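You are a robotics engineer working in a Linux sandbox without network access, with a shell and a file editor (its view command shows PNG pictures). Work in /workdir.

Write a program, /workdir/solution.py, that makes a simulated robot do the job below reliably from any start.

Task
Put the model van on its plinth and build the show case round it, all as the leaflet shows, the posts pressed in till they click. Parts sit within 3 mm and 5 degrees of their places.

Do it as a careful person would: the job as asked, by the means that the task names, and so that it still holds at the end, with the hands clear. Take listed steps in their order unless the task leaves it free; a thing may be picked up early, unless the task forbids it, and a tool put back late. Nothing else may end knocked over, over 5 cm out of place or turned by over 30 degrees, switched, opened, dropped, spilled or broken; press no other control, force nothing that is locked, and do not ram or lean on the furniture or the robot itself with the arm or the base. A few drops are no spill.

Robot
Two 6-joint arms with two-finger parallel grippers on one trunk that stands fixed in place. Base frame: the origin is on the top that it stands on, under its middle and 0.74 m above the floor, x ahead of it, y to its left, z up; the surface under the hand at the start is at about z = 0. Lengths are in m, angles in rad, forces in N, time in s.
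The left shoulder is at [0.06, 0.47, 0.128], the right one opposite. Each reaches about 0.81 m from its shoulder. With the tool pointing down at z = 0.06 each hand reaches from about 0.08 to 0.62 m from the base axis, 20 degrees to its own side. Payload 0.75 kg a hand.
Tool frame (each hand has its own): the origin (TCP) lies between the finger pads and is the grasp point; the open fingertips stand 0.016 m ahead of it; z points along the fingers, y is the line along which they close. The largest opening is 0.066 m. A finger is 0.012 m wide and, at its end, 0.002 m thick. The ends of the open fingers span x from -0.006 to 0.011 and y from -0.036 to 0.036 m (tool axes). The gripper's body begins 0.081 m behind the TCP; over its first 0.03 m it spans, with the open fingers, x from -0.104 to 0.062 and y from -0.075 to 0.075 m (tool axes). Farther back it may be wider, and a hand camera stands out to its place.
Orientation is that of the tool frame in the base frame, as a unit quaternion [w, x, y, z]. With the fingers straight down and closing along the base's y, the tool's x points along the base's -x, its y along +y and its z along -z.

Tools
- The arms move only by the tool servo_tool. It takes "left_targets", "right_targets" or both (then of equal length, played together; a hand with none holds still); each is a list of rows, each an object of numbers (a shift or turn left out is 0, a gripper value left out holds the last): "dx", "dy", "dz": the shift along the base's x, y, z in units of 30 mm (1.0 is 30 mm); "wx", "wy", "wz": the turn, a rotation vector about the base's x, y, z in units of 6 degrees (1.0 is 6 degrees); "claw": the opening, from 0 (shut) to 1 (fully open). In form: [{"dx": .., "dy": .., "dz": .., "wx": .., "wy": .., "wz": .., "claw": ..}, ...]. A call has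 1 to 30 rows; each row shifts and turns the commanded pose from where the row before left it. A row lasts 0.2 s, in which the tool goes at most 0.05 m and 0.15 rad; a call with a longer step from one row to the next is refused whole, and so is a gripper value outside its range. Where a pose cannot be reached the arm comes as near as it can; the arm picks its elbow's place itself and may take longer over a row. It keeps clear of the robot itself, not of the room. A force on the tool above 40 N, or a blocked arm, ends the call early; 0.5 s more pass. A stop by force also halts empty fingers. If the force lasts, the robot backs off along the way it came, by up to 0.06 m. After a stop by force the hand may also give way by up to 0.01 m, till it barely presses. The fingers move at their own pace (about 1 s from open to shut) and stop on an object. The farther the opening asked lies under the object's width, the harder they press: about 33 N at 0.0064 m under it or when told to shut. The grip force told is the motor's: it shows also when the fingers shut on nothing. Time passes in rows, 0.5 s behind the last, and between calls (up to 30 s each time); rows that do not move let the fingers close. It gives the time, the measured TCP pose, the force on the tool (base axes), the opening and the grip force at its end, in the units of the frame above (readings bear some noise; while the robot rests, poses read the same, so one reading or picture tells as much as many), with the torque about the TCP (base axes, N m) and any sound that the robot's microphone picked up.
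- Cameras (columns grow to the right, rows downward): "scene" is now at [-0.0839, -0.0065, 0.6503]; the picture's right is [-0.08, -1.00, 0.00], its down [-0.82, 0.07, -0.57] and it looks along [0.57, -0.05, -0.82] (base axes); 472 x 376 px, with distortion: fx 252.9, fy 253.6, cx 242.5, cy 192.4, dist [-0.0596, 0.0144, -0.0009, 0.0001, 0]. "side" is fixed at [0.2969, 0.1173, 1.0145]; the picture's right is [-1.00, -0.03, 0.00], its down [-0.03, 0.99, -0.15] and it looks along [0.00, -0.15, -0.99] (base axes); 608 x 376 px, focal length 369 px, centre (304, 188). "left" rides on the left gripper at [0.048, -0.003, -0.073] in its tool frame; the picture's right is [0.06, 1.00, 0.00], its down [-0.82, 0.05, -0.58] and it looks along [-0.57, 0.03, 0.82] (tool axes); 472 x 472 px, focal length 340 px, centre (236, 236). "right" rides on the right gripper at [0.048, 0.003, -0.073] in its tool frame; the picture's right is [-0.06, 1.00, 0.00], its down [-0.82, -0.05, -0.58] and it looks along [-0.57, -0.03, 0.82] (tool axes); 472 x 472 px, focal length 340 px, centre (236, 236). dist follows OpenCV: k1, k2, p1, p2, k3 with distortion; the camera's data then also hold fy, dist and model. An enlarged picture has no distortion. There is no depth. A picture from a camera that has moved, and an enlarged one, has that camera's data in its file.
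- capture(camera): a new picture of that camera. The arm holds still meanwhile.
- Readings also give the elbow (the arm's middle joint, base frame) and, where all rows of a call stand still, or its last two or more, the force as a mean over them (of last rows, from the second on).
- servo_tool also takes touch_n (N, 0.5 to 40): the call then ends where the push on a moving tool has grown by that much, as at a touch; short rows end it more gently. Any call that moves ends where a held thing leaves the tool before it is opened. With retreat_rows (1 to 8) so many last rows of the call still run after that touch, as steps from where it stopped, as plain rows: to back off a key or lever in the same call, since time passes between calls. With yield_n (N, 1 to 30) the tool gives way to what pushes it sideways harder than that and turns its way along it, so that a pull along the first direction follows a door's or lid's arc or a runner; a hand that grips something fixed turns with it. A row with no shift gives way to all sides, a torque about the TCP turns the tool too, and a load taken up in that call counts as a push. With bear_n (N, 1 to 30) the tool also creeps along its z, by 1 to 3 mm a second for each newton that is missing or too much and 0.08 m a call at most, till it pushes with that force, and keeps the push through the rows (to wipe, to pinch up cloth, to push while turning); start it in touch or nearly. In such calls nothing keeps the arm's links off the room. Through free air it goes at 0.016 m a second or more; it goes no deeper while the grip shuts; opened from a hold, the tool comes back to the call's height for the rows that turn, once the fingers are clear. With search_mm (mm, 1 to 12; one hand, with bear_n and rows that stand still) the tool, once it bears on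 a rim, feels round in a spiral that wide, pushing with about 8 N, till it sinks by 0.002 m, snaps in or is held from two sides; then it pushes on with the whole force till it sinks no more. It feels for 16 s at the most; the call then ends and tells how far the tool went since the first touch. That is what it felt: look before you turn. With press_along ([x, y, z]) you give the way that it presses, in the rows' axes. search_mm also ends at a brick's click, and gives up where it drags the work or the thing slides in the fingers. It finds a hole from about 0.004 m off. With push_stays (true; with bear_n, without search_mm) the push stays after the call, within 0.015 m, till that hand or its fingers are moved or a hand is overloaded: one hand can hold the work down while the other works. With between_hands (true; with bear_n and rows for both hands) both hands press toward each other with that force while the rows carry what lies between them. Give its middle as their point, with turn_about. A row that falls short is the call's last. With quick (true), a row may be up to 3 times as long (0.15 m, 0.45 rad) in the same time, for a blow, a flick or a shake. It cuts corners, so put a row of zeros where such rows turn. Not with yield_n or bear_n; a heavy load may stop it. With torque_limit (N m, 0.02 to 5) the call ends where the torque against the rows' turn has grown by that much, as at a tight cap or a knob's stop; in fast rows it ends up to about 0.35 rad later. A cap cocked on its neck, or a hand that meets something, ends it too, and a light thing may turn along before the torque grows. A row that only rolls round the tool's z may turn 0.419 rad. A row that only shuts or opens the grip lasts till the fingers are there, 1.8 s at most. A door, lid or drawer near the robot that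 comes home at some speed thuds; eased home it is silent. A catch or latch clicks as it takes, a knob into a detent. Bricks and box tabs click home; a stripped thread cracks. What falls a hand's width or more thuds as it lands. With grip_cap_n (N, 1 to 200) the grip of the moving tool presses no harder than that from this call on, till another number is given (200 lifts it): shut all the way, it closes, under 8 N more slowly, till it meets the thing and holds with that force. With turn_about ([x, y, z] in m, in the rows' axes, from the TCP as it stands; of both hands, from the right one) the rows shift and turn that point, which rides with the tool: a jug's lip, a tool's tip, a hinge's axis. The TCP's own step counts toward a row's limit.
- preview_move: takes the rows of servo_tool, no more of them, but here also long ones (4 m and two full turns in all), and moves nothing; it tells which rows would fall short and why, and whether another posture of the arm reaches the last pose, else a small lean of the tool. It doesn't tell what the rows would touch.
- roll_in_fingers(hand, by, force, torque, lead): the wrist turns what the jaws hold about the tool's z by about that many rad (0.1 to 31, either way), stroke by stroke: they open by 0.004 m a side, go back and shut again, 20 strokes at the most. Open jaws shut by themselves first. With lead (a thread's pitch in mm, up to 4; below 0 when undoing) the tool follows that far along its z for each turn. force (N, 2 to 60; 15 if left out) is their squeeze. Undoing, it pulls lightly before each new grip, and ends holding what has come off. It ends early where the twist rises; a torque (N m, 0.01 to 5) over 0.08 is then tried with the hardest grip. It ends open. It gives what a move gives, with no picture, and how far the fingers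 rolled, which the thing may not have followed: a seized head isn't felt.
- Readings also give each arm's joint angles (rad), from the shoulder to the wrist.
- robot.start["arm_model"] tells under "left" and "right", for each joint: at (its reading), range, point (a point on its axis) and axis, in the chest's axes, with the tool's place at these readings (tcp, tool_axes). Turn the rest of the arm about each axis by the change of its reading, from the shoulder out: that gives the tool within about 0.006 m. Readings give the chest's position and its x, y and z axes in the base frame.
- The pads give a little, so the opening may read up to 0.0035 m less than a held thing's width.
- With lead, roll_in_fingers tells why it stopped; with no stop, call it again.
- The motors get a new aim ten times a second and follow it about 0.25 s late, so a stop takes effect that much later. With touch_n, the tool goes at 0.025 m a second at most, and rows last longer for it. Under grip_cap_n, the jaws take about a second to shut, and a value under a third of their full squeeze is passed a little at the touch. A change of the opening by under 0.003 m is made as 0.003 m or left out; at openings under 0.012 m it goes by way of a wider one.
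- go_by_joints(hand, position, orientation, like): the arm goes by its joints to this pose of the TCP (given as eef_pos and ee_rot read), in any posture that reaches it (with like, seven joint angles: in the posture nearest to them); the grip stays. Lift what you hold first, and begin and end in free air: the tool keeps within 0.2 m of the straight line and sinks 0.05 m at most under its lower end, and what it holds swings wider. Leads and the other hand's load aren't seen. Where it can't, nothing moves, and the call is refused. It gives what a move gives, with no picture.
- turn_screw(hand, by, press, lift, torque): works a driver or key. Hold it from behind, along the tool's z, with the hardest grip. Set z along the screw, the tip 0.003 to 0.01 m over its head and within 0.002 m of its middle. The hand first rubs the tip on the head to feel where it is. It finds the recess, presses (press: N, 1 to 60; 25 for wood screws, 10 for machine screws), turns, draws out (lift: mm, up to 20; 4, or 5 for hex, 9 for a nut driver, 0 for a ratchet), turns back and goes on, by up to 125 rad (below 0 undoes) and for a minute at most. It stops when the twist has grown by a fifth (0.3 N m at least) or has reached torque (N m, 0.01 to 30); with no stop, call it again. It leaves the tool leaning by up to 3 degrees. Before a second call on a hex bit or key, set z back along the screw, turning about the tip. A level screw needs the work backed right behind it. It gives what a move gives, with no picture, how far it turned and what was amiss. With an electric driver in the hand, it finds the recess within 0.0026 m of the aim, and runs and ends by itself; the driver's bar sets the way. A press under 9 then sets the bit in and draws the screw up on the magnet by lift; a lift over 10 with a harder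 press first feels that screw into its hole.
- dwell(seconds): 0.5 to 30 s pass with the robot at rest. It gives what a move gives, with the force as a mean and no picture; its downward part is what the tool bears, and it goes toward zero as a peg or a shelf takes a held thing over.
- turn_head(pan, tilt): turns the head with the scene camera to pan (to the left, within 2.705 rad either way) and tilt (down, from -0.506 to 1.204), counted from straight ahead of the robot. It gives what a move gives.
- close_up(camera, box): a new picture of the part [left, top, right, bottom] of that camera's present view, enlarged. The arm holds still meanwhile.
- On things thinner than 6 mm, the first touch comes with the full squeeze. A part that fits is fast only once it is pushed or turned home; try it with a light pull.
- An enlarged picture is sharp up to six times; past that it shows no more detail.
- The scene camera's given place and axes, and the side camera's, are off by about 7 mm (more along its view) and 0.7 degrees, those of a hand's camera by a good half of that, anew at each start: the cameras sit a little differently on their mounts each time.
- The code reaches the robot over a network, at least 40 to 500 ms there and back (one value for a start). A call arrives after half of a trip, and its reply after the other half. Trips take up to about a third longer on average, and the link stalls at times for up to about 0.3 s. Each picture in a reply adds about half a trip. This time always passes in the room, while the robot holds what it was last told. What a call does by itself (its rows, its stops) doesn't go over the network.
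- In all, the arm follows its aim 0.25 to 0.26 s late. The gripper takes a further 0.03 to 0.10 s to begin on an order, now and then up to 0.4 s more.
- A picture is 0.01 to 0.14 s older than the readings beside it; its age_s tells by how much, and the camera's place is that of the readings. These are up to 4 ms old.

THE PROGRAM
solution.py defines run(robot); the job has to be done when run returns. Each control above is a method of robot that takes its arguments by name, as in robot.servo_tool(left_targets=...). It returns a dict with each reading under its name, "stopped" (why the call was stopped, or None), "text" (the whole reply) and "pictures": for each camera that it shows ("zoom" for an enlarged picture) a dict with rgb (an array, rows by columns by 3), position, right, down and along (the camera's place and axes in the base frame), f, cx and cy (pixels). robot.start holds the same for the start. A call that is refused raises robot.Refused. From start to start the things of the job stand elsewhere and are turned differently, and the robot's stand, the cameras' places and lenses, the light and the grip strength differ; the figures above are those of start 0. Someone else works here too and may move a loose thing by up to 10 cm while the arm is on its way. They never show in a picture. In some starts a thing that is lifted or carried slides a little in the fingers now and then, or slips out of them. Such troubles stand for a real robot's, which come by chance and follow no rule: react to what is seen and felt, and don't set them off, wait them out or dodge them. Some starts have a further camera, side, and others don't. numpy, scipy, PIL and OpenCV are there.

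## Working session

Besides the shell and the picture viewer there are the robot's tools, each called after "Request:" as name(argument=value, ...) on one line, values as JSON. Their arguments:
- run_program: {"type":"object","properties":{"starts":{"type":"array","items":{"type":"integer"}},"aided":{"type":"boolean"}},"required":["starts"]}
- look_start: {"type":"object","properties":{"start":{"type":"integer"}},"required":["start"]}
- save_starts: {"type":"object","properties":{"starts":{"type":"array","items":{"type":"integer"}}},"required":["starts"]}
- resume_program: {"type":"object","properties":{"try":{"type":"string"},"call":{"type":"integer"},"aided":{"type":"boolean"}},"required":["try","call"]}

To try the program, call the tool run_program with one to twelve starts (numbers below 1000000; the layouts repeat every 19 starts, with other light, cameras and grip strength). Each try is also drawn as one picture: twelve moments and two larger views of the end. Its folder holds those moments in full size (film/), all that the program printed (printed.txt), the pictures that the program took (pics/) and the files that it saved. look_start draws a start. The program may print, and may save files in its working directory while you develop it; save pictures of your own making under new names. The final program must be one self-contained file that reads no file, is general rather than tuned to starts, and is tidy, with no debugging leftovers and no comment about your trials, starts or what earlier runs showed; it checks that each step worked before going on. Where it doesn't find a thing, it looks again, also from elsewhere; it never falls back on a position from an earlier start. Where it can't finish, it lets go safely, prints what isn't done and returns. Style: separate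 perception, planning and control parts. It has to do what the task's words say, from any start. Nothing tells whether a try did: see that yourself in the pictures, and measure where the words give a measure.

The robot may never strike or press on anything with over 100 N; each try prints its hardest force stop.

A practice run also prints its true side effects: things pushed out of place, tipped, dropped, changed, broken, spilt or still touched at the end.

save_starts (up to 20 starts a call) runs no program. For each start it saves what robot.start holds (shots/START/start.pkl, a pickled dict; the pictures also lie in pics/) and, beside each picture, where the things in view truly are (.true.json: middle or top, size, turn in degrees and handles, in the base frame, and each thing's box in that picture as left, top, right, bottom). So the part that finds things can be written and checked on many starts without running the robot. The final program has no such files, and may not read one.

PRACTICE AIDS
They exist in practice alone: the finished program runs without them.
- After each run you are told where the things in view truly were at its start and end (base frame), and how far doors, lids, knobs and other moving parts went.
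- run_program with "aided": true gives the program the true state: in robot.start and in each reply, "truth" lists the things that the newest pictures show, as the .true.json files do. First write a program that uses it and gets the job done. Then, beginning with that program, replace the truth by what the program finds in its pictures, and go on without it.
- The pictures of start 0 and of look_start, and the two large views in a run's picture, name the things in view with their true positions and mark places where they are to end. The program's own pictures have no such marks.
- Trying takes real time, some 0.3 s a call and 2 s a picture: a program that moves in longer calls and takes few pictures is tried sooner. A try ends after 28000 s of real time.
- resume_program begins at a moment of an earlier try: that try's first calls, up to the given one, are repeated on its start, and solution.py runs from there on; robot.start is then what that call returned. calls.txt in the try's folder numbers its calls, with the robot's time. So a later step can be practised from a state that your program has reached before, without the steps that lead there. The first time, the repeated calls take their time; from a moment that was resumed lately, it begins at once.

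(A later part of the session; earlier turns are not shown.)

```bash
cd /workdir && cat src/e_plan.py src/f_arm.py
```

```text
# ======================================================================================
# Planning
# ======================================================================================

PAD = 2.5 * MM          # the pads' middle along the hand's x
STAND_OFF = 55 * MM     # the hand comes to a part, and leaves it, along this much of its z
LIFT, HOVER = 28 * MM, 19 * MM
TILTS = np.array([0, 12, -12, 22, -22, 30, -30, 38, -38, 46, -46]) * DEG
TABLE = slab(0, 0, 900, 900, (-50, 0))[None] * MM
OFF_THE_MAT = np.array([slab(100, side * 600, 300, 205, (0, 150)) for side in (-1, 1)]) * MM
ALL_WAYS = np.array([about_z(yaw * DEG) @ about_y(lean * DEG) @ UP
                     for lean in (30, 60, 90) for yaw in range(0, 360, 20)])


def clearances(moving, fixed):
    """Of two sets of eight-cornered blocks: a lower bound on each fixed block's distance from the moving ones."""
    blocks = np.concatenate([moving, fixed])
    edges = np.concatenate([blocks[:, [1, 2, 4]] - blocks[:, :1], blocks[:, [6, 5, 3]] - blocks[:, 7:]])
    ways = np.cross(edges, np.roll(edges, 1, axis=1)).reshape(-1, 3)
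    ways = np.vstack([ways / np.linalg.norm(ways, axis=1)[:, None], ALL_WAYS]).T
    first, second = moving @ ways, fixed @ ways
    return np.maximum(first.min(1)[:, None] - second.max(1), second.min(1) - first.max(1)[:, None]).max(2).min(0)


def clearance(moving, fixed):
    return clearances(moving, fixed).min()


def hand_bulk(T, opening):
    return apply(T, np.concatenate([FINGERS[k].bulk + (0, k * opening / 2, 0) for k in (-1, 1)] + [PALM.bulk]))


def posture_cost(q):
    """How awkward a posture is; infinite near a joint's end or with the arm stretched."""
    _, shoulder, elbow, twist, bend, roll = q
    if not (shoulder < 1.3 and 0.42 < elbow < 2.6 and abs(twist) < 1.7 and 0.4 < bend < 2.08 and abs(roll) < 2.9):
        return np.inf
    excess = np.array([(0.85 - elbow) / 0.3, (bend - 1.85) / 0.2, (0.8 - bend) / 0.3, (abs(roll) - 2.4) / 0.4])
    return (excess.clip(0) ** 2).sum() + 0.05 * roll ** 2


def grips_of(kind, upright):
    """Poses of the hand in a part's frame. A part that lies flat is taken by the very fingertips."""
    pull_back = pose((-PAD, 0, 0 if upright else -8 * MM))
    for k, tilt, offset in itertools.product(range(kind.turns), TILTS, kind.grip_offsets):
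        rot = about_z(np.pi / 2 + 2 * np.pi * k / kind.turns) @ about_y(np.pi + tilt)
        yield (tilt / (30 * DEG)) ** 2 + (offset / 0.03) ** 2, pose((0, offset, kind.grip_height), rot) @ pull_back


def slants_of(kind, T):
    """A part that leans a little may be gripped as if it stood straight, for the pads then right it."""
    yield 0.0, pose()
    if 3 * DEG < lean_of(T) < 20 * DEG:
        pivot = pose((0, 0, kind.grip_height))
        yield 1.0, pivot @ pose(rot=T[:3, :3].T @ about_z(yaw_of(T))) @ inverse(pivot)


def backed(T, distance=STAND_OFF):
    return T @ pose((0, 0, -distance))


def fingertip(tilt):
    """The lowest point of the shut fingers, in the hand's frame."""
    return np.array([2.9 - 4.5 * np.sign(tilt), 0, 14.4]) * MM


class Transfer(NamedTuple):
    cost: float
    hand: Hand
    part: Part
    take: np.ndarray    # the hand's pose in the part's frame, before the fingers shut
    grip: np.ndarray    # and after
    start: np.ndarray   # the part's pose before
    goal: Frame         # and after


class Planner:
    def __init__(self, bench, hands):
        self.bench, self.hands = bench, hands

    def obstacles(self, without=None):
        return np.concatenate([TABLE] + [body.bulk() for body in self.bench.bodies() if body is not without])

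    def transfer(self, part, start, goal, depth):
        """The best way to take a part from start to goal in one grip, or None."""
        options = []
        for hand, (cost, grip), (extra, slant) in itertools.product(
                self.hands, grips_of(part.kind, lean_of(start) < 45 * DEG), slants_of(part.kind, start)):
            cost += extra + self.stroke_cost(hand, start @ slant @ grip, LIFT)
            if cost < np.inf:
                options += [Transfer(cost + self.stroke_cost(hand, twin @ grip, depth + HOVER)
                                     + 0.15 * norm(gap(twin, start)[3:]) ** 2,
                                     hand, part, slant @ grip, grip, start, Frame(twin))
                            for twin in twins(part.kind, goal)]
        best, obstacles = None, self.obstacles(part)
        for option in sorted(options, key=lambda option: option.cost):
            if option.cost >= (best.cost if best else np.inf):
                break
            room = min(clearance(hand_bulk(backed(T, back), part.kind.opening), obstacles)
                       for T in (start @ option.take, option.goal.T @ option.grip)
                       for back in (0, STAND_OFF / 2, STAND_OFF))
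            cost = option.cost + 3 * max(0, 1 - room / (10 * MM)) ** 2
            if room > 0.5 * MM and cost < (best.cost if best else np.inf):
                best = option._replace(cost=cost)
        return best

    @staticmethod
    def stroke_cost(hand, T, rise):
        return max(posture_cost(hand.calibration.joints(each)) for each in (raised(T, rise), T, backed(T)))

    def step(self, parts, place):
        """The best transfer of one of the parts to the place, or else to a spot from where there is one."""
        options = [self.transfer(part, part.T, place.T, part.kind.depth) for part in parts]
        best = min(filter(None, options), key=lambda option: option.cost, default=None)
        if best:
            best.goal.attach(self.bench.plinth)
        elif place.kind in (VAN, LID):
            best = self.staging(parts[0], place.T)
        if best is None:
            raise Trouble("no hand can bring it to its place")
        return best

    def staging(self, part, goal):
        """A transfer to a free place on the mat, from where the part can go to its goal."""
        others = self.obstacles(part)
        others = others[others[..., 2].max(1) > (MAT_TOP + 1) * MM]
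        mat, best = self.bench.board.bulk()[0], None
        places = sorted(itertools.product(range(-80, 121, 25), range(-250, 301, 25)), key=norm)
        for (x, y), yaw in itertools.product(places, range(0, 360 // part.kind.likeness, 30)):
            place = spot(x, y, MAT_TOP, yaw * DEG)
            footprint = part.corners(place)[:, :2]
            if (np.any(footprint < mat.min(0)[:2] - 15 * MM) or np.any(footprint > mat.max(0)[:2] + 15 * MM)
                    or clearance(part.bulk(place), others) < 10 * MM):
                continue
            first = self.transfer(part, part.T, place, 0)
            second = first and self.transfer(part, place, goal, part.kind.depth)
            if second and first.cost + second.cost < (best.cost if best else np.inf):
                best = first._replace(cost=first.cost + second.cost)
            if best and best.cost < 2 + norm((x, y)) / 25:
                break
        return best

    def press(self, post):
        """The hand, and its pose, whose shut fingertips bear best on the post's top."""
        top, options = apply(post.T, (0, 0, POST_HEIGHT * MM)), []
        for hand, yaw, tilt in itertools.product(self.hands, range(0, 360, 45), TILTS[:5]):
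            T = pose(top, about_z(yaw * DEG) @ about_y(np.pi + tilt)) @ pose(-fingertip(tilt))
            options.append((self.stroke_cost(hand, T, LIFT) + (tilt / (15 * DEG)) ** 2, hand, T))
        cost, hand, T = min(options, key=lambda option: option[0])
        if cost == np.inf:
            raise Trouble("no hand reaches its top")
        return hand, T

    def vantage(self, hand):
        """Where an idle hand waits: at its own side, with the plinth in its camera's view."""
        side = 1 if hand.side == "left" else -1
        return pose((-10 * MM, side * 380 * MM, 250 * MM), about_z(-side * np.pi / 2) @ about_y(np.pi - 36 * DEG))

    def route(self, hand, goal, opening, load=None):
        """Joint angles along a way to the goal, which rises over all that stands between."""
        calibration = hand.calibration
        obstacles = np.concatenate([self.obstacles(load), OFF_THE_MAT] + [
            body.bulk() for other in self.hands if other is not hand for body in other.bodies()])

        def room(q):
            T = calibration.hand(q)
            bulk = hand_bulk(T, opening)
            return clearances(bulk if load is None else np.concatenate([bulk, load.bulk(T @ load.local)]), obstacles)

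        def lifted(q, level):
            T = calibration.hand(q)
            rise = max(0.0, level - T[2, 3])
            straight = calibration.joints(raised(T, rise))
            if posture_cost(straight) < posture_cost(q) + 1:
                return straight
            return q - np.eye(6)[1] * rise / norm((T[:3, 3] - apply(calibration.origin(), hand.kinematics.shoulder))[:2])

        def spare_room(q):
            """What is close at an end of the way may be close near that end."""
            needed = np.min([near - 3 * MM + 0.1 * norm(calibration.hand(q)[:3, 3] - point) for point, near in ends], 0)
            return (room(q) - needed.clip(max=25 * MM)).min()

        start, end = hand.joints(), calibration.joints(goal)
        ends = [(calibration.hand(q)[:3, 3], room(q)) for q in (start, end)]
        best = (-np.inf, None)
        for level in (0.0, 0.13, 0.16, 0.19, 0.22, 0.26, 0.3):
            path = joint_path(hand.kinematics, [start, lifted(start, level), lifted(end, level), end], 12 * MM)
            spare = min(map(spare_room, path))
            best = max(best, (spare, path), key=lambda option: option[0])
            if spare >= 0:
                break
        return best[1]


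def effort(first, second):
    """The size of a move between two poses, with a turn counted as the way of a point 0.22 m out."""
    step = gap(first, second)
    return max(norm(step[:3]), 0.22 * norm(step[3:]))


def joint_path(kinematics, corners, spacing):
    path = [corners[0]]
    for start, end in zip(corners, corners[1:]):
        coarse = [kinematics.forward(q) for q in np.linspace(start, end, 9)]
        count = math.ceil(8 * max(map(effort, coarse, coarse[1:])) / spacing - 1e-6)
        path += list(np.linspace(start, end, count + 1)[1:])


# ======================================================================================
# Control
# ======================================================================================

ROW_UNITS = spread(30 * MM, 6 * DEG)
JOINT_STIFFNESS = np.array([55, 340, 280, 14, 55, 10])     # N m / rad
TOUCH, PRESS_STEP, PRESS_LIMIT = 8.5, 2.5, 38.0             # N


class Link:
    """Makes the robot's calls, and keeps the newest readings and each tool's pose as read."""

    def __init__(self, robot):
        self.robot, self.reading, self.tools, self.clicks = robot, {}, {}, 0
        self.note(robot.start)

    def note(self, reading):
        self.reading = reading
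        for side in ("left", "right"):
            w, x, y, z = reading[f"{side}_ee_rot"]
            self.tools[side] = pose(reading[f"{side}_eef_pos"], Rotation.from_quat([x, y, z, w]).as_matrix())

    def ask(self, name, **arguments):
        try:
            reply = getattr(self.robot, name)(**arguments)
        except self.robot.Refused as refusal:
            raise Trouble(f"the robot refused a call: {refusal}") from refusal
        self.clicks += bool(re.search("heard:.*(snap|click)", reply["text"]))
        return reply

    def call(self, name, **arguments):
        self.note(self.ask(name, **arguments))
        return self.reading

    def picture(self, camera, box):
        return self.ask("close_up", camera=camera, box=[int(edge) for edge in box])["pictures"]["zoom"]

    def settle(self):
        """An arm may creep on after a move; this waits for it and reads its pose anew."""
        self.call("dwell", seconds=0.6)


class Arm:
    """Moves one hand. The soft joints trail their command, so fine moves are steered by the readings."""

    def __init__(self, link, hand):
        self.link, self.hand = link, hand

    def send(self, steps, opening=None, **options):
        """Plays one row for each step of the command (a shift and a turn, base axes). Tells whether all ran."""
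        rows = [dict(zip(("dx", "dy", "dz", "wx", "wy", "wz"), map(float, step / ROW_UNITS))) for step in steps]
        if opening is not None:
            rows[0]["claw"] = float(np.clip(opening / FULL_OPENING, 0, 1))
        for chunk in np.array_split(np.array(rows), math.ceil(len(rows) / 30)):
            reply = self.link.call("servo_tool", **{f"{self.hand.side}_targets": list(chunk)}, **options)
            if reply["stopped"]:
                break
        self.hand.update()
        if "left the tool" in (reply["stopped"] or ""):
            raise Trouble("it slipped out of the fingers")
        return not reply["stopped"]

    def follow(self, path, opening=None):
        """Runs along joint angles, with a gentle start and end."""
        forward = self.hand.kinematics.forward
        poses = [forward(q) for q in path]
        way = np.r_[0, np.cumsum(list(map(effort, poses, poses[1:])))]
        share = np.linspace(0, 1, math.ceil(way[-1] / (22 * MM)) + 3)
        marks = way[-1] * (share - 0.35 * np.sin(2 * np.pi * share) / (2 * np.pi))
        poses = [forward([np.interp(mark, way, column) for column in path.T]) for mark in marks]
        if not self.send(list(map(gap, poses[1:], poses)), opening):
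            raise Trouble(f"the {self.hand.side} arm was stopped on its way")

    def correction(self, goal):
        """The step of the command that would bring the true hand to the goal."""
        return gap(self.hand.kinematics.forward(self.hand.calibration.joints(goal)), self.hand.read_pose())

    def shift(self, step, pace=10 * MM, **options):
        """Moves the command along a straight line."""
        count = max(1, math.ceil(max(norm(step[:3]), 0.22 * norm(step[3:])) / pace))
        return self.send([step / count] * count, **options)

    def reach(self, goal, sideways=1.0 * MM, upward=2.0 * MM, tries=5):
        """Goes straight to the goal, and corrects until it is within the given distances."""
        for k in range(tries):
            miss = gap(goal, self.hand.T)
            if norm(miss[:2]) < sideways and abs(miss[2]) < upward and norm(miss[3:]) < 1 * DEG:
                return True
            step = self.correction(goal)
            if k and abs(miss[2]) < upward:
                step[2] = 0
            if not self.shift(step):
                break
        return False

    def push(self):
        """The upward force on the hand, reckoned from the shoulder's torque, in which friction is steadiest."""
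        kinematics = self.hand.kinematics
        lever = backed(self.hand.read_pose(), kinematics.lengths[2])[:3, 3] - kinematics.shoulder
        torque = np.cross(lever, self.hand.read("wrist_force")) + self.hand.read("torque")
        return np.cross(lever, UP) @ torque / norm(lever[:2]) ** 2

    def steer(self, goal, down, gain):
        """The step of the command that lowers the hand, and takes that share off its miss of the goal's plumb line."""
        plumb = self.correction(raised(self.hand.T, -down))
        return plumb + gain * (self.correction(raised(goal, self.hand.T[2, 3] - goal[2, 3] - down)) - plumb)

    def sink(self, goal, height, gain=0.8):
        """Lowers the hand to a height over the goal, keeping it plumb over it. Tells whether it got there.

        Where something holds it up, the strain that has built up is taken back.
        """
        strain = np.zeros(6)
        while (above := self.hand.T[2, 3] - goal[2, 3]) > height:
            if -strain[2] > (4 * MM if self.push() > TOUCH else 30 * MM):
                self.shift(-strain)
                return False
            down = np.clip((above - height) / 3, 2 * MM, 8 * MM)
            before, step = self.hand.read_pose(), self.steer(goal, down, gain)
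            if not self.shift(step):
                return False
            strain += step - gap(self.hand.read_pose(), before)
            if strain[2] > 0 or above - (self.hand.T[2, 3] - goal[2, 3]) > 0.7 * down:
                strain[:] = 0
        return True

    def rise(self, height):
        """Lifts the hand, at first in short steps, for the joints come free one by one and would swing it aside."""
        start = self.hand.T
        for _ in range(10):
            if self.hand.T[2, 3] - start[2, 3] > 11 * MM or not self.shift(self.steer(start, -4 * MM, 0.8)):
                break
        self.reach(raised(start, height), sideways=5 * MM, upward=8 * MM)

    def lean(self, point, force):
        """The step of the command that makes a point of the hand push straight down with more force."""
        kinematics, q = self.hand.kinematics, self.hand.joints()
        wrench = np.r_[-UP, np.cross(self.hand.T[:3, :3] @ point, -UP)] * force
        torques = kinematics.jacobian(q + self.hand.calibration.offsets(q)).T @ wrench
        return kinematics.jacobian(q) @ (torques / JOINT_STIFFNESS)

    def bear(self, goal, point, done):
        """Pushes down with a point of the hand, harder and harder and plumb over the goal, until done() holds."""
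        pushed = np.zeros(6)
        for _ in range(30):
            if done() or self.push() > PRESS_LIMIT or self.hand.T[2, 3] < goal[2, 3] - 5 * MM:
                break
            step = self.lean(point, PRESS_STEP) + self.steer(goal, 0, 0.8)
            if not self.shift(step):
                return
            pushed += step
        self.shift(-pushed)

    def set_fingers(self, opening):
        return self.send([np.zeros(6)] * 2, opening)
```

```bash
cd /workdir && cat src/g_job.py dbg.py
```

```text
ATTEMPTS = 12
BOARD_AHEAD = (0.34, 0, 0)      # roughly where the work lies, until the board is seen
CHECKPOINTS = ("front left post", "front pane", "lid")      # after these, what is built is looked over


def sits(part, place):
    """Whether a part is in its place; a post stands a little proud until it's pressed."""
    miss = gap(nearest_twin(part.kind, part.T, place.T), place.T)
    proud = 3.5 * MM if part.kind is POST else 2.2 * MM
    return norm(miss[:2]) < 2.5 * MM and abs(miss[2]) < proud and norm(miss[3:]) < 4 * DEG


class Builder:
    """Carries out the leaflet's steps, and checks each."""

    def __init__(self, robot):
        self.link, self.bench = Link(robot), Bench()
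        self.hands = [Hand(self.link, side) for side in ("left", "right")]
        self.arms = {hand: Arm(self.link, hand) for hand in self.hands}
        self.eyes, self.planner = Observer(self.link, self.bench, self.hands), Planner(self.bench, self.hands)
        self.transfer = None    # the one under way

    def other(self, hand):
        return self.hands[1 - self.hands.index(hand)]

    def survey(self):
        """Takes the hands out of the way and finds everything."""
        for hand, arm in self.arms.items():
            aside = shifted(self.planner.vantage(hand), BOARD_AHEAD)
            corners = [hand.kinematics.solve(T) for T in (hand.read_pose(), raised(hand.read_pose(), 30 * MM), aside)]
            arm.follow(joint_path(hand.kinematics, corners, 12 * MM))
        for pan, tilt in ((0, 0.9), (0.15, 1.0), (-0.15, 0.8)):
            self.link.call("turn_head", pan=pan, tilt=tilt)
            self.link.call("dwell", seconds=1.5)
            if self.eyes.find_board():
                break
        else:
            raise Trouble("the board wasn't found")
        self.eyes.find_leaflet()
        for kind in (VAN, LID):
            self.eyes.find(kind)
        for hand in self.hands:
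            self.eyes.find_fingers(hand)
            self.eyes.look([hand])

    def build(self):
        """Always takes the leaflet's first step that isn't done; after trouble it first looks at everything again."""
        attempts, troubled = collections.Counter(), False
        while place := self.bench.next_place():
            attempts[place] += 1
            if attempts[place] > ATTEMPTS:
                raise Trouble(f"the {place.name} couldn't be set")
            try:
                if troubled:
                    self.recover()
                else:
                    self.advance(place)
                troubled = False
            except Trouble as trouble:
                print(f"{place.name}: {trouble}; looking again")
                troubled = True

    def advance(self, place):
        if place.part is None:
            self.install(place)
        if place.part and not place.done():
            self.press(place)
        if place.done() and place.name in CHECKPOINTS:
            self.audit()

    def install(self, place):
        if not (self.transfer or self.claim(place)):
            if not self.bench.loose(place.kind):
                self.search(place.kind)
            self.transfer = self.planner.step(self.bench.loose(place.kind), place)
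            self.pick(self.transfer)
        if self.transfer:
            hand, part, goal, clicks = self.transfer.hand, self.transfer.part, self.transfer.goal, self.link.clicks
            self.put(hand, part, goal)
            self.release(hand, part, goal)
            if goal.parent and not self.claim(place):
                raise Trouble("it doesn't sit right")
            self.transfer, place.clicked = None, self.link.clicks > clicks

    def claim(self, place):
        """Counts a part that sits in the place as set."""
        for part in self.bench.loose(place.kind):
            if sits(part, place):
                part.attach(self.bench.plinth)
                part.installed, place.part = True, part
        return place.part is not None

    def audit(self):
        """Looks at all that has been set; what has left its place is to be set again."""
        for hand in self.hands:
            self.park(hand)
        lid = self.bench.places[-1]
        for place in [lid] if lid.part else self.bench.places:
            part = place.part
            if part and not (place.kind is POST and place.clicked):
                if not any(self.eyes.look(hands, part, True, [nearest_twin(part.kind, place.T, part.T)])
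                           and sits(part, place) for hands in (self.hands, self.hands[::-1])):
                    part.installed, place.part = False, None

    def search(self, kind):
        if not any(self.eyes.find(kind, name) for name in ("scene", "left", "right")):
            raise Trouble(f"no {kind.name} is in sight")

    def recover(self):
        """Clears the view and looks again at everything, unless the part is still safely in the hand."""
        transfer = self.transfer
        if transfer and transfer.hand.holds(transfer.part):
            return self.arms[transfer.hand].rise(LIFT)
        self.transfer = None
        if transfer:
            transfer.part.attach(None)
        for hand, arm in self.arms.items():
            if not self.parked(hand):
                arm.set_fingers(max(hand.read("opening"), transfer.part.kind.opening if transfer else 0))
                arm.rise(40 * MM)
                self.park(hand)
        if transfer and not self.eyes.look(self.hands, transfer.part, True, [transfer.start, transfer.goal.T]):
            self.bench.parts.remove(transfer.part)
            self.eyes.find(transfer.part.kind)
        self.audit()

    def travel(self, hand, goal, opening=None, load=None):
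        width = hand.read("opening") if opening is None else opening
        self.arms[hand].follow(self.planner.route(hand.update(), goal, width, load), opening)

    def parked(self, hand):
        return effort(hand.update().T, self.planner.vantage(hand)) < 45 * MM

    def park(self, hand):
        if not self.parked(hand):
            self.travel(hand, self.planner.vantage(hand), FULL_OPENING)

    def inspect(self, hand, part, guesses=()):
        """Looks at a part near the plinth with all cameras."""
        if part.parent is hand and not hand.holds(part):
            raise Trouble("it slipped out of the fingers")
        if not self.eyes.look([hand, self.other(hand)], part, True, guesses):
            raise Trouble("it is lost from sight")

    def pick(self, transfer):
        hand, part, take = transfer.hand, transfer.part, transfer.take
        arm, kind = self.arms[hand], part.kind

        def sight():
            if not (self.eyes.look([hand], part) or self.eyes.look([hand, self.other(hand)], part, True)):
                raise Trouble("it isn't where it was")

        self.park(self.other(hand))
        self.travel(hand, raised(backed(part.T @ take), 15 * MM), kind.opening)
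        sight()
        arm.reach(raised(part.T @ take, 36 * MM), sideways=2 * MM, upward=6 * MM)
        sight()
        if not arm.sink(part.T @ take, 1 * MM) and gap(hand.T, part.T @ take)[2] > 5 * MM:
            raise Trouble("the fingers met something")
        arm.set_fingers(0)
        part.attach(hand)
        part.grip = transfer.grip
        if not hand.holds(part):
            raise Trouble("it wasn't gripped")
        part.local = part.between_pads()
        arm.rise(LIFT)

    def put(self, hand, part, goal):
        """Lowers the part into its place stage by stage; where it catches, it's drawn out for another go."""
        arm, depth = self.arms[hand], part.kind.depth

        def seat():
            return goal.T @ inverse(part.local)

        def lowered(height, gain):
            arm.sink(seat(), height, gain)
            self.inspect(hand, part)
            miss = gap(part.T, goal.T)
            return height > depth or (norm(miss[:2]) < 3 * MM and norm(miss[3:]) < 3.5 * DEG
                                      and miss[2] < height + np.clip(depth / 3, 1.8 * MM, 6 * MM))

        stages = [(depth + 5 * MM, 0.8)] + [(depth - 9 * MM, 0.8)] * (depth > 20 * MM)
        stages.append((3 * MM if part.kind is POST else 0.7 * MM, 0.6))
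        self.travel(hand, raised(seat(), depth + HOVER), load=part)
        for _ in range(3):
            self.inspect(hand, part)
            arm.reach(raised(seat(), depth + HOVER), sideways=2 * MM, upward=6 * MM)
            if all(lowered(*stage) for stage in stages):
                return
            arm.rise(depth + HOVER + goal.T[2, 3] - part.corners()[:, 2].min())
        raise Trouble("it won't go in")

    def release(self, hand, part, goal):
        part.attach(None)
        self.arms[hand].set_fingers(part.kind.opening)
        self.arms[hand].rise(40 * MM)
        self.inspect(hand, part, [goal.T])

    def press(self, place):
        """Bears on the post's top with the shut fingertips, harder and harder, until it clicks."""
        post, clicks = place.part, self.link.clicks
        hand, T = self.planner.press(post)
        arm = self.arms[hand]
        self.park(self.other(hand))
        self.travel(hand, raised(T, 30 * MM), 0)
        for height in (8 * MM, -8 * MM):
            self.inspect(hand, post)
            arm.sink(T, height)
        arm.bear(T, apply(inverse(T), apply(post.T, (0, 0, POST_HEIGHT * MM))), lambda: self.link.clicks > clicks)
        place.clicked = self.link.clicks > clicks
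        arm.rise(25 * MM)
        self.inspect(hand, post)

    def withdraw(self):
        """Puts back what a hand still holds, and takes the hands clear."""
        transfer = self.transfer
        if transfer and transfer.hand.holds(transfer.part):
            with contextlib.suppress(Trouble):
                self.put(transfer.hand, transfer.part, Frame(transfer.start))
            self.arms[transfer.hand].set_fingers(transfer.part.kind.opening)
            self.arms[transfer.hand].rise(40 * MM)
        for hand in self.hands:
            self.park(hand)


def run(robot):
    builder = Builder(robot)
    try:
        builder.survey()
        builder.build()
    except Trouble as trouble:
        print(f"Giving up: {trouble}.")
        with contextlib.suppress(Trouble):
            builder.withdraw()
    left = [place.name for place in builder.bench.places if not place.done()]
    print(f"Not done: {', '.join(left)}." if left else "The show case is built.")
# development hooks (never part of the final file)
import time,pickle,os
np.set_printoptions(suppress=True,precision=2,linewidth=220)
LOG=open('o.txt','w',buffering=1) if os.getcwd()!='/workdir' else None
import re
def log(*a): print(re.sub(r'\[ ','[',re.sub(' +',' ',' '.join(map(str,a)))).replace('. ',' ').replace('.]',']').replace('-0 ','0 ').replace(' ]',']'),file=LOG)
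def mmdeg(g): return g/spread(MM,DEG)
def draw(e,sc=1):
    im=(255*(e.view.rgb[:,:,::-1].clip(0,255)/255)**0.7).astype(np.uint8); im=cv2.resize(im,None,fx=sc,fy=sc,interpolation=cv2.INTER_CUBIC)
    for p,m,q in zip(e.pixel,e.misses(),e.quality):
        c=(0,255,0) if abs(m)<0.6 else (0,255,255) if abs(m)<1.3 else (0,0,255)
        if q<0.1: c=(255,0,255)
        cv2.circle(im,tuple(np.round(((p+0.5)*sc-0.5)*16).astype(int)),8*sc,c,-1,shift=4)
    return im
def sheet(edges,sc=1):
    ims=[draw(e,sc) for e in edges]; return np.hstack([np.pad(i,((0,472*sc-i.shape[0]),(0,0),(0,0))) for i in ims])
FITS=[]
_refine=Fit.refine
def refine(self,*a,**k):
    r=_refine(self,*a,**k); FITS.append(self); del FITS[:-24]; return r
Fit.refine=refine
NLOOK=[0]
def snap(tag):
    NLOOK[0]+=1
    if FITS and FITS[-1].edges: cv2.imwrite(f'L{NLOOK[0]:03d}_{tag}.jpg',sheet(FITS[-1].edges),[cv2.IMWRITE_JPEG_QUALITY,92])
    return NLOOK[0]
def ags(): return ' '.join(('%.2f/%d'%f.agreement()).lstrip('0') for f in FITS if f.edges)
NOTES=[]
def noted(name,tag):
    old=getattr(Observer,name)
    def new(self,*a,**k):
        FITS.clear(); r=old(self,*a,**k); A=[f.agreement() for f in FITS] or [(0,0)]; i=int(np.argmax([x[0] for x in A]))
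        NOTES.append(tag(a)+('%.2f/%d'%A[i]).lstrip('0')+(f'({i+1}:{len(A)})' if len(A)>1 else '')+('' if r else '!')); return r
    setattr(Observer,name,new)
noted('follow',lambda a:a[1][0].name[0].upper() if a[1][0].name in('board','plinth') else '*'); noted('locate',lambda a:a[1].side[0])
def wrap(name):
    old=getattr(Observer,name)
    def new(self,*a,**k):
        FITS.clear(); t=time.process_time(); r=old(self,*a,**k)
        x=(self.bench.parts[-1].T if r else pose()) if name=='find' else self.bench.fixtures[-1].T if name=='find_leaflet' else a[0].camera.local if name=='find_fingers' else self.hands[0].calibration.base
        log(f'#{snap(name)}',name,getattr(a[0],'name','') if a else '',r,ags(),mmdeg(gap(x,pose())),'%.1fs'%(time.process_time()-t)); return r
    setattr(Observer,name,new)
for n in('find','find_leaflet','find_board','find_fingers'): wrap(n)
PICS=[]; LOOKS=open('looks.pkl','wb') if LOG else None
_picture=Link.picture
def picture(self,*a): r=_picture(self,*a); PICS.append(r); return r
Link.picture=picture
_look=Observer.look
Link.settle=lambda self:None
def look(self,hands,part=None,*a,**k):
    FITS.clear(); NOTES.clear(); t=time.process_time(); self.link.call('dwell',seconds=0.6); H=[h.update().T for h in hands]; P=part.local if part else None
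    st=pickle.dumps(state(self)); pics=PICS[:]=[]
    r=_look(self,hands,part,*a,**k)
    if LOG: pickle.dump(dict(id=NLOOK[0]+1,state=st,hands=[h.side for h in hands],part=part and self.bench.parts.index(part),a=a,k=k,pics=PICS[:],start=NLOOK[0]<0),LOOKS); LOOKS.flush()
    s=f"#{snap((part.name if part else 'hand').replace(' ',''))} look t={self.link.reading['t']:.0f} {r} [{' '.join(NOTES)}] "+' '.join(h.side[0]+str(mmdeg(gap(h.T,T)).round(1)) for h,T in zip(hands[:1],H))+(f" bd{mmdeg(gap(self.bench.board.T,pose()))[[0,1,5]].round(1)} pl{mmdeg(gap(self.bench.plinth.local,pose()))[[0,1,5]].round(1)}" if k.get('scene') or a[:1]==(True,) else '')
    if part: s+=f" part{mmdeg(gap(part.local,P)).round(1)}"+(f" off{mmdeg(gap(WATCH[0].T,WATCH[1].T)).round(1)}" if WATCH else '')
    log(s); return r
Observer.look=look
_call=Link.call
def call(self,name,**a):
    r=_call(self,name,**a)
    extra=[l for l in r['text'].split('\n') if l and not l.startswith(('t:','left_','right_','chest','head','left joints','right joints','stops so far','stopped in'))] if name not in('close_up','capture') else []
    if extra or r['stopped']: log('   !!',name,'t=%.0f'%r['t'],r['stopped'],[e[:200] for e in extra])
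    return r
Link.call=call
class Recorder:
    def __init__(s,robot):
        s.robot=robot; s.start=robot.start; s.Refused=robot.Refused; s.f=open('rec.pkl','wb'); pickle.dump(robot.start,s.f)
    def __getattr__(s,name):
        def f(**a):
            r=getattr(s.robot,name)(**a); NCALL[0]+=1; pickle.dump((name,a,r),s.f); s.f.flush(); return r
        return f
def recorded(robot): return robot if getattr(type(robot),'replaying',False) else Recorder(robot)

LINK=[None]; NCALL=[0]; TRACE=[True]
_send=Arm.send
def send(self,steps,opening=None,**o):
    before=self.hand.update().T; r=_send(self,steps,opening,**o); tot=np.sum(steps,0); h=self.hand
    if TRACE[0]: log(f"  c{NCALL[0]} {h.side[0]} n{len(steps)} cmd{mmdeg(tot).round(1)} did{mmdeg(gap(h.T,before)).round(1)} F{np.array(h.read('wrist_force')).round(0)} op{h.read('opening')*1e3:.1f}",o or '',(f"off{mmdeg(gap(WATCH[0].T,WATCH[1].T)).round(1)}" if WATCH else ''))
    return r
Arm.send=send
WATCH=[]
def state(e):
    B=e.bench
    return dict(n=NCALL[0],scene=e.cameras['scene'].T,tools=dict(e.link.tools),reading={k:v for k,v in e.link.reading.items() if k!='pictures'},
        hands=[(h.camera.local,{k:v for k,v in vars(h.calibration).items() if k!='kinematics'}) for h in e.hands],
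        leaflet=[f.T for f in B.fixtures[2:]],plinth=B.plinth.T,board=B.board.T,places=[p.part and B.parts.index(p.part) for p in B.places],extra=[{k:v for k,v in vars(p).items() if isinstance(v,bool)} for p in B.places],
        parts=[(p.kind.name,p.local,p.installed,p.parent and getattr(p.parent,'side',None) or p.parent and p.parent.name,p.grip) for p in B.parts])
def restore(b,st):
    b.eyes.cameras['scene'].local=st['scene']
    for h,(c,v) in zip(b.hands,st['hands']): h.camera.local=c; vars(h.calibration).update(v); h.update()
    b.bench.fixtures[2:]=[Body('leaflet',LEAFLET,T) for T in st['leaflet']]; b.bench.parts=[]; b.bench.board.T=st.get('board',pose()); b.bench.plinth.T=st['plinth']
    for name,T,inst,par,*grip in st['parts']:
        p=Part({k.name:k for _,k,_ in LEAFLET_ORDER}[name],T); p.installed=inst; p.grip=grip[0] if grip else inverse(T); p.parent={'plinth':b.bench.plinth,'board':b.bench.board,**{h.side:h for h in b.hands}}.get(par or ('board' if 'board' not in st and name not in('van','lid') else None)); b.bench.parts.append(p)
    for p,k,e in zip(b.bench.places,st['places'],st['extra']): p.part=None if k is None else b.bench.parts[k]; vars(p).update(e)
def save(b,tag): pickle.dump(state(b.eyes),open(f'state_{NCALL[0]}.pkl','wb')); log('== saved',tag,'at call',NCALL[0])
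def load(robot,run_dir,n):
    st=pickle.load(open(f'/workdir/runs/{run_dir}/state_{n}.pkl','rb')); NCALL[0]=n
    robot.start=pickle.load(open(f'/workdir/runs/{run_dir}/rec.pkl','rb')); b=Builder(robot)
    if isinstance(robot,Recorder): robot.f.seek(0); robot.f.truncate(); pickle.dump(robot.start,robot.f)
    b.link.call('dwell',seconds=0.5); restore(b,st); return b
def hook(name,before=None,after=None):
    old=getattr(Builder,name)
    def new(self,*a,**k):
        if before: before(self,*a,**k)
        try: r=old(self,*a,**k)
        except Trouble as e: log('TROUBLE in',name,e); raise
        if after: after(self,r,*a,**k)
        return r
    setattr(Builder,name,new)
def _pick(b,tr): WATCH.clear(); log('PICK',tr.part.name,tr.hand.side,'cost %.1f'%tr.cost,'from',(tr.part.T[:3,3]*1e3).round(),'toolz',(tr.goal.T@tr.grip)[:3,2])
def _put(b,h,part,goal,*a,**k): WATCH[:]=[part,goal]
def _press(b,place): WATCH[:]=[place.part,Frame(nearest_twin(POST,place.T,place.part.T))]; log('PRESS',place.name)
def _end(b,r,place):
    if WATCH: log('END',place.name,place.done(),'t=%.0f'%b.link.reading['t'],mmdeg(gap(WATCH[0].T,WATCH[1].T)).round(1)); WATCH.clear(); save(b,'done')
hook('survey',after=lambda b,r:save(b,'survey')); hook('pick',_pick); hook('put',_put); hook('install',after=_end); hook('press',_press,_end); hook('audit',lambda b:(WATCH.clear(),log('AUDIT')),lambda b,r:save(b,'audit')); hook('recover',lambda b:(WATCH.clear(),log('RECOVER')))
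_run=run
def run(robot): _run(recorded(robot))
```

```bash
cd /workdir && cat slips.py snapf.py ideal.py rnd.py fd.py drop.py; ls runs | tail -20; ls runs/025_start120 | grep -v '^L'; cat runs/025_start120/printed.txt
```

```text
import re,sys,glob,numpy as np
for d in sys.argv[1:]:
    tag='';n=0;out=[]
    for l in open(f'/workdir/runs/{d}/o.txt'):
        if l.startswith('PICK'): tag=' '.join(l.split()[1:3]); n=0
        if l.startswith('PRESS'): tag=None
        if 'left the tool' in l: out.append(f'OUT {tag}')
        m=re.search(r'^(#\d+).* part\[([^\]]*)\] off',l)
        if m and tag:
            n+=1; p=np.array(m.group(2).split(),float)
            if (np.abs(p[:3]).max()>3 or np.abs(p[3:]).max()>3.5): out.append(f'{m.group(1)}.{n} {tag} {p.round(0).astype(int).tolist()}'.replace(', ',' '))
    if out: print(d,*out,sep=' | ')
import sys,pickle,numpy as np,build
G={'__name__':'s'}; exec(build.source(),G)
for d in sys.argv[1:]:
    f=open(f'/workdir/runs/{d}/rec.pkl','rb'); start=pickle.load(f)
    class R: pass
    R.start=start; b=G['Builder'](R()); prev=0; out=[]
    while True:
        try: name,a,r=pickle.load(f)
        except EOFError: break
        if name!='servo_tool': continue
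        side='left' if 'left_targets' in a else 'right'
        h=[h for h in b.hands if h.side==side][0]
        b.link.note(r); p=b.arms[h].push()
        if 'snap' in r['text']: out.append('%.0f>%.0f(F%.0f)'%(prev,p,np.linalg.norm(h.read('wrist_force'))))
        prev=p
    print(d,*out)
"""ideal.py : the planner and the job's logic on a robot that moves perfectly and sees the truth."""
import sys,os,pickle,build,numpy as np,json,glob,time
G={'__name__':'s'}; exec(build.source(),G); globals().update({k:v for k,v in G.items() if k[0]!='_'}); np.set_printoptions(suppress=True,precision=2,linewidth=200)
class Robot:
    Refused=KeyError
    def __init__(s,k): s.start=pickle.load(open(f'/workdir/shots/{k}/start.pkl','rb')); s.r=dict(s.start,text='',stopped=None)
    def dwell(s,seconds): return dict(s.r)
    def servo_tool(s,**a):
        for side in('left','right'):
            for row in a.get(side+'_targets',()):
                w,x,y,z=s.r[side+'_ee_rot']; T=nudged(pose(s.r[side+'_eef_pos'],Rotation.from_quat([x,y,z,w]).as_matrix()),np.array([row[k] for k in('dx','dy','dz','wx','wy','wz')])*ROW_UNITS)
                s.r[side+'_eef_pos']=T[:3,3]; s.r[side+'_ee_rot']=np.roll(Rotation.from_matrix(T[:3,:3]).as_quat(),1)
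                if 'claw' in row: s.r[side+'_opening']=row['claw']*0.066
        return dict(s.r)
ROUTES=[]
_route=Planner.route
def route(self,hand,goal,opening,load=None,*a,**k):
    path=_route(self,hand,goal,opening,load,*a,**k)
    obs=np.concatenate([self.obstacles(load)]+[b.bulk() for o in self.hands if o is not hand for b in o.bodies()]); rooms=[]
    for q in path:
        T=hand.calibration.hand(q); bulk=hand_bulk(T,opening)
        rooms.append(clearance(bulk if load is None else np.concatenate([bulk,load.bulk(T@load.local)]),obs))
    ROUTES.append((min(rooms),rooms[0],rooms[-1],hand.side,load and load.name,max(hand.calibration.hand(q)[2,3] for q in path),max(map(posture_cost,path)))); return path
Planner.route=route
Observer.look=lambda self,hands,*a,**k:[h.update() for h in self.hands] and True
Hand.holds=lambda self,part:part.parent is self
def bear(self,*a): self.link.clicks+=1
Arm.bear=bear
def sink(self,goal,height,gain=0): self.shift(self.correction(raised(goal,max(height,0)))); return True
Arm.sink=sink
def truth(k):
    t={}
    for f in glob.glob(f'/workdir/shots/{k}/pics/*.true.json'):
        j=json.load(open(f))
        for o in (j if isinstance(j,list) else j.get('things') or j.get('truth')): t[o['name']]=o
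    return t
def make(k,van=None,lid=None,y=None,leaf=0.2):
    b=Builder(Robot(k))
    for h in b.hands: h.calibration.base=pose((-0.338,-y,0)); h.update()
    b.bench.fixtures.append(Body('leaflet',LEAFLET,pose((leaf,0,0))))
    b.bench.parts+= [Part(VAN,van),Part(LID,lid)]
    for h in b.hands: b.arms[h].shift(b.arms[h].correction(b.planner.vantage(h)))
    return b
def report(b,tag,t0):
    bad=[r for r in ROUTES if r[0]<min(r[1],r[2],0.012)-0.004]
    print(tag,'left:',[p.name for p in b.bench.places if not p.done()],'routes',len(ROUTES),'%.0fs'%(time.time()-t0),*['%s %s %.0f(%.0f,%.0f)'%(r[3],r[4],r[0]*1e3,r[1]*1e3,r[2]*1e3) for r in bad],flush=True); ROUTES.clear()
if __name__=='__main__':
    for tag,van,lid,y in (('7',spot(122,0,8,3*DEG),spot(-75,324,8,27*DEG),-0.07),('16',pose((0.1553,0.018,0.0055),about_y(11*DEG)),spot(-32,272,8,10*DEG),-0.02)):
        b=make(0,van,lid,y); t0=time.time()
        try: b.build()
        except Trouble as e: print(e)
        report(b,tag,t0)
from ideal import *
import contextlib,io
rng=np.random.default_rng(int(sys.argv[1]))
for n in range(int(sys.argv[2])):
    y=rng.choice([-0.07,-0.02,-0.02,0.03]); leaf=rng.uniform(0.183,0.203)
    while True:
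        v=(rng.uniform(95,165),rng.uniform(-110,60),8,rng.choice([rng.uniform(-12,12),rng.uniform(-180,180)])*DEG); l=(rng.uniform(-115,-20),rng.uniform(190,330),8,rng.uniform(0,np.pi))
        if rng.random()<0.4:
            a=rng.uniform(0,6.28); d=rng.uniform(30,100)*np.array([np.cos(a),np.sin(a),0,0]); 
            if rng.random()<0.5: v=v+d
            else: l=l+d
        b=make(0,spot(*v),spot(*l),y,leaf); van,lid=b.bench.parts[-2:]; ok=True
        for p in(van,lid):
            o=b.planner.obstacles(p); o=o[o[...,2].max(1)>0.009]; ok&=clearance(p.bulk(),o)>0.008
        if ok: break
    t0=time.time(); out=io.StringIO()
    with contextlib.redirect_stdout(out):
        try: b.build()
        except Trouble as e: print(e)
    if out.getvalue() or any(r[0]<min(r[1],r[2],0.012)-0.004 for r in ROUTES): report(b,f'{n} y{y} leaf{leaf:.3f} van{np.round(v[:2])} {v[3]/DEG:.0f} lid{np.round(l[:2])} {l[3]/DEG:.0f} '+out.getvalue()[:30].replace('\n',' '),t0)
    ROUTES.clear()
"""find fallen parts in recorded mosaics"""
import sys,os,pickle,build,numpy as np,cv2,time
os.makedirs('/workdir/lk',exist_ok=True); os.system('rm -f /workdir/lk/*'); os.chdir('/workdir/lk')
G={'__name__':'s'}; exec(build.source()+open('/workdir/dbg.py').read(),G); globals().update({k:v for k,v in G.items() if k[0]!='_'})
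TRUTH={'027_start117':(-20,{'long pane':[(330,-258,16),(409,-149,20)],'short pane':[(248,-179,17),(371,-302,24)],'post':[(429,329,21),(369,225,15),(361,133,15),(453,59,15)]}),
'028_start116':(-70,{'long pane':[(368,-305,40),(453,-308,46)],'short pane':[(261,-79,24),(327,-294,39)],'post':[(422,256,26),(368,105,29),(376,109,15),(426,-47,15)]}),
'029_start112':(-20,{'long pane':[(424,-175,27),(388,-94,30)],'short pane':[(280,-199,40),(332,-145,17)],'post':[(396,310,22),(458,180,22),(427,191,45),(310,-84,64)]})}
def setup(run):
    st,mos=pickle.load(open(f'/workdir/runs/{run}/mosaic.pkl','rb')); start=pickle.load(open(f'/workdir/runs/{run}/rec.pkl','rb'))
    class R:
        Refused=KeyError
        def dwell(s,seconds): return dict(b.link.reading)
        def close_up(s,camera,box):
            big,meta=mos[camera]; w=b.eyes.wide[camera]; l,t,r,u=box; W,H=w.size; k=W/(r-l)
            crop=big[5*t:5*u,5*l:5*r]; rgb=cv2.resize(crop,(W,round((u-t)*k)),interpolation=cv2.INTER_AREA if k<5 else cv2.INTER_CUBIC)
            return {'pictures':{'zoom':dict(meta,rgb=rgb,f=w.f*k,cx=(w.centre[0]+.5-l)*k,cy=(w.centre[1]+.5-t)*k)},'text':''}
    R.start=start; b=Builder(R()); b.link.reading=st['reading']; b.link.tools=st['tools']; restore(b,st); return b
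if __name__=='__main__':
  G['log']=lambda *a:0
  for run,(y0,truth) in TRUTH.items():
    b=setup(run)
    for kind in(POST,LONG_PANE,SHORT_PANE):
        for _ in truth[kind.name]:
            t=time.time(); ok=b.eyes.find(kind,fallen=True); A=[f.agreement() for f in FITS]
            if not ok: print(run,kind.name,'NOT FOUND',['%.2f'%a[0] for a in A[1::2]]); break
            p=b.bench.parts[-1]; e=min((p.middle()*1e3+(338,y0,0)-x for x in truth[kind.name]),key=norm)
            print(run,kind.name,(p.middle()*1e3+(338,y0,0)).round(),'err',e.round(1),'lean %.0f'%(lean_of(p.T)/DEG),'z',p.T[:3,2].round(1),' '.join('%.2f'%a[0] for a in A[1::2]),'%.0fs'%(time.time()-t))
    v=b.eyes.view('scene',slab(10,0,170,390,(0,))*MM); im=cv2.resize(v.rgb[:,:,::-1],None,fx=3,fy=3,interpolation=cv2.INTER_CUBIC).clip(0,255).astype(np.uint8)
    for p in b.bench.parts[2:]:
        for a,c in (v.project(apply(p.T,p.shape.lines))*3+1).round().astype(int): cv2.line(im,a,c,(0,255,0))
        cv2.circle(im,(v.project(p.T[:3,3])*3+1).round().astype(int),4,(0,0,255),-1)
    cv2.imwrite(run+'.png',im[300:900])
# dev: lets parts fall on their way, to see how they come to lie
def drop(b,part,place,share):
    tr=b.planner.step([part],place); b.pick(tr); h=tr.hand; arm=b.arms[h]
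    path=b.planner.route(h.update(),raised(tr.goal.T@inverse(part.local),part.kind.depth+HOVER),h.read('opening'),part)
    n=int(share*(len(path)-1))
    if n>1: arm.follow(path[:n+1])
    log('DROP',part.name,share,(part.T[:3,3]*1e3).round())
    arm.set_fingers(part.kind.width+10*MM); arm.set_fingers(part.kind.width+10*MM); b.bench.parts.remove(part); arm.rise(30*MM); b.park(h)
def drops(b,shares):
    TRACE[0]=False
    for place,s in zip(b.bench.places[1:9],shares):
        if s is None: continue
        ps=b.bench.loose(place.kind); drop(b,b.planner.step(ps,place).part,place,s)
    save(b,'dropped'); b.link.call('dwell',seconds=1)
    for k,y in enumerate((240,0,-240)): cv2.imwrite(f'tile{k}.png',b.eyes.picture('scene',slab(10,y,190,150,(0,))*MM)['rgb'][:,:,::-1])
def mosaic(b):
    """every camera's whole view at five times the size"""
    b.eyes.look(b.hands); out={}
    for name,wide in b.eyes.wide.items():
        W,H=wide.size; big=np.zeros((H*5,W*5,3),np.float32); cnt=np.zeros((H*5,W*5,1),np.float32); w,h=W//5+4,H//5+4
        for i in range(5):
            for j in range(5):
                if name=='scene' and j in(0,4): continue
                x,y=round(i*(W-w)/4),round(j*(H-h)/4); p=b.link.picture(name,(x,y,x+w,y+h)); v=View(p,None)
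                R=stated_camera(p)[:3,:3]
                if not cnt.any(): R0=R; first=p
                K=np.array([[v.f,0,v.centre[0]],[0,v.f,v.centre[1]],[0,0,1]]); K0=np.array([[wide.f*5,0,(wide.centre[0]+.5)*5-.5],[0,wide.f*5,(wide.centre[1]+.5)*5-.5],[0,0,1]])
                M=K0@np.linalg.inv(K); m=cv2.warpPerspective(np.ones(v.rgb.shape[:2],np.float32),M,(W*5,H*5))>0.999
                big[m]=cv2.warpPerspective(v.rgb,M,(W*5,H*5),flags=cv2.INTER_CUBIC)[m]; cnt[m]=1
        out[name]=(big.clip(0,255).astype(np.uint8),{k:v for k,v in first.items() if k!='rgb'})
    pickle.dump((state(b.eyes),out),open('mosaic.pkl','wb'))
023_start16
023_start7
024_start105
024_start16
025_start109
025_start110
025_start111
025_start112
025_start113
025_start114
025_start115
025_start116
025_start117
025_start118
025_start119
025_start120
026_start117
027_start117
028_start116
029_start112
calls.txt
film
film.png
looks.pkl
o.txt
pics
printed.txt
rec.pkl
solution.py
state_1037.pkl
state_1043.pkl
state_129.pkl
state_19.pkl
state_198.pkl
state_243.pkl
state_316.pkl
state_363.pkl
state_426.pkl
state_477.pkl
state_546.pkl
state_596.pkl
state_602.pkl
state_63.pkl
state_688.pkl
state_777.pkl
state_859.pkl
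state_941.pkl
state_967.pkl
van: it slipped out of the fingers; looking again
The show case is built.
```

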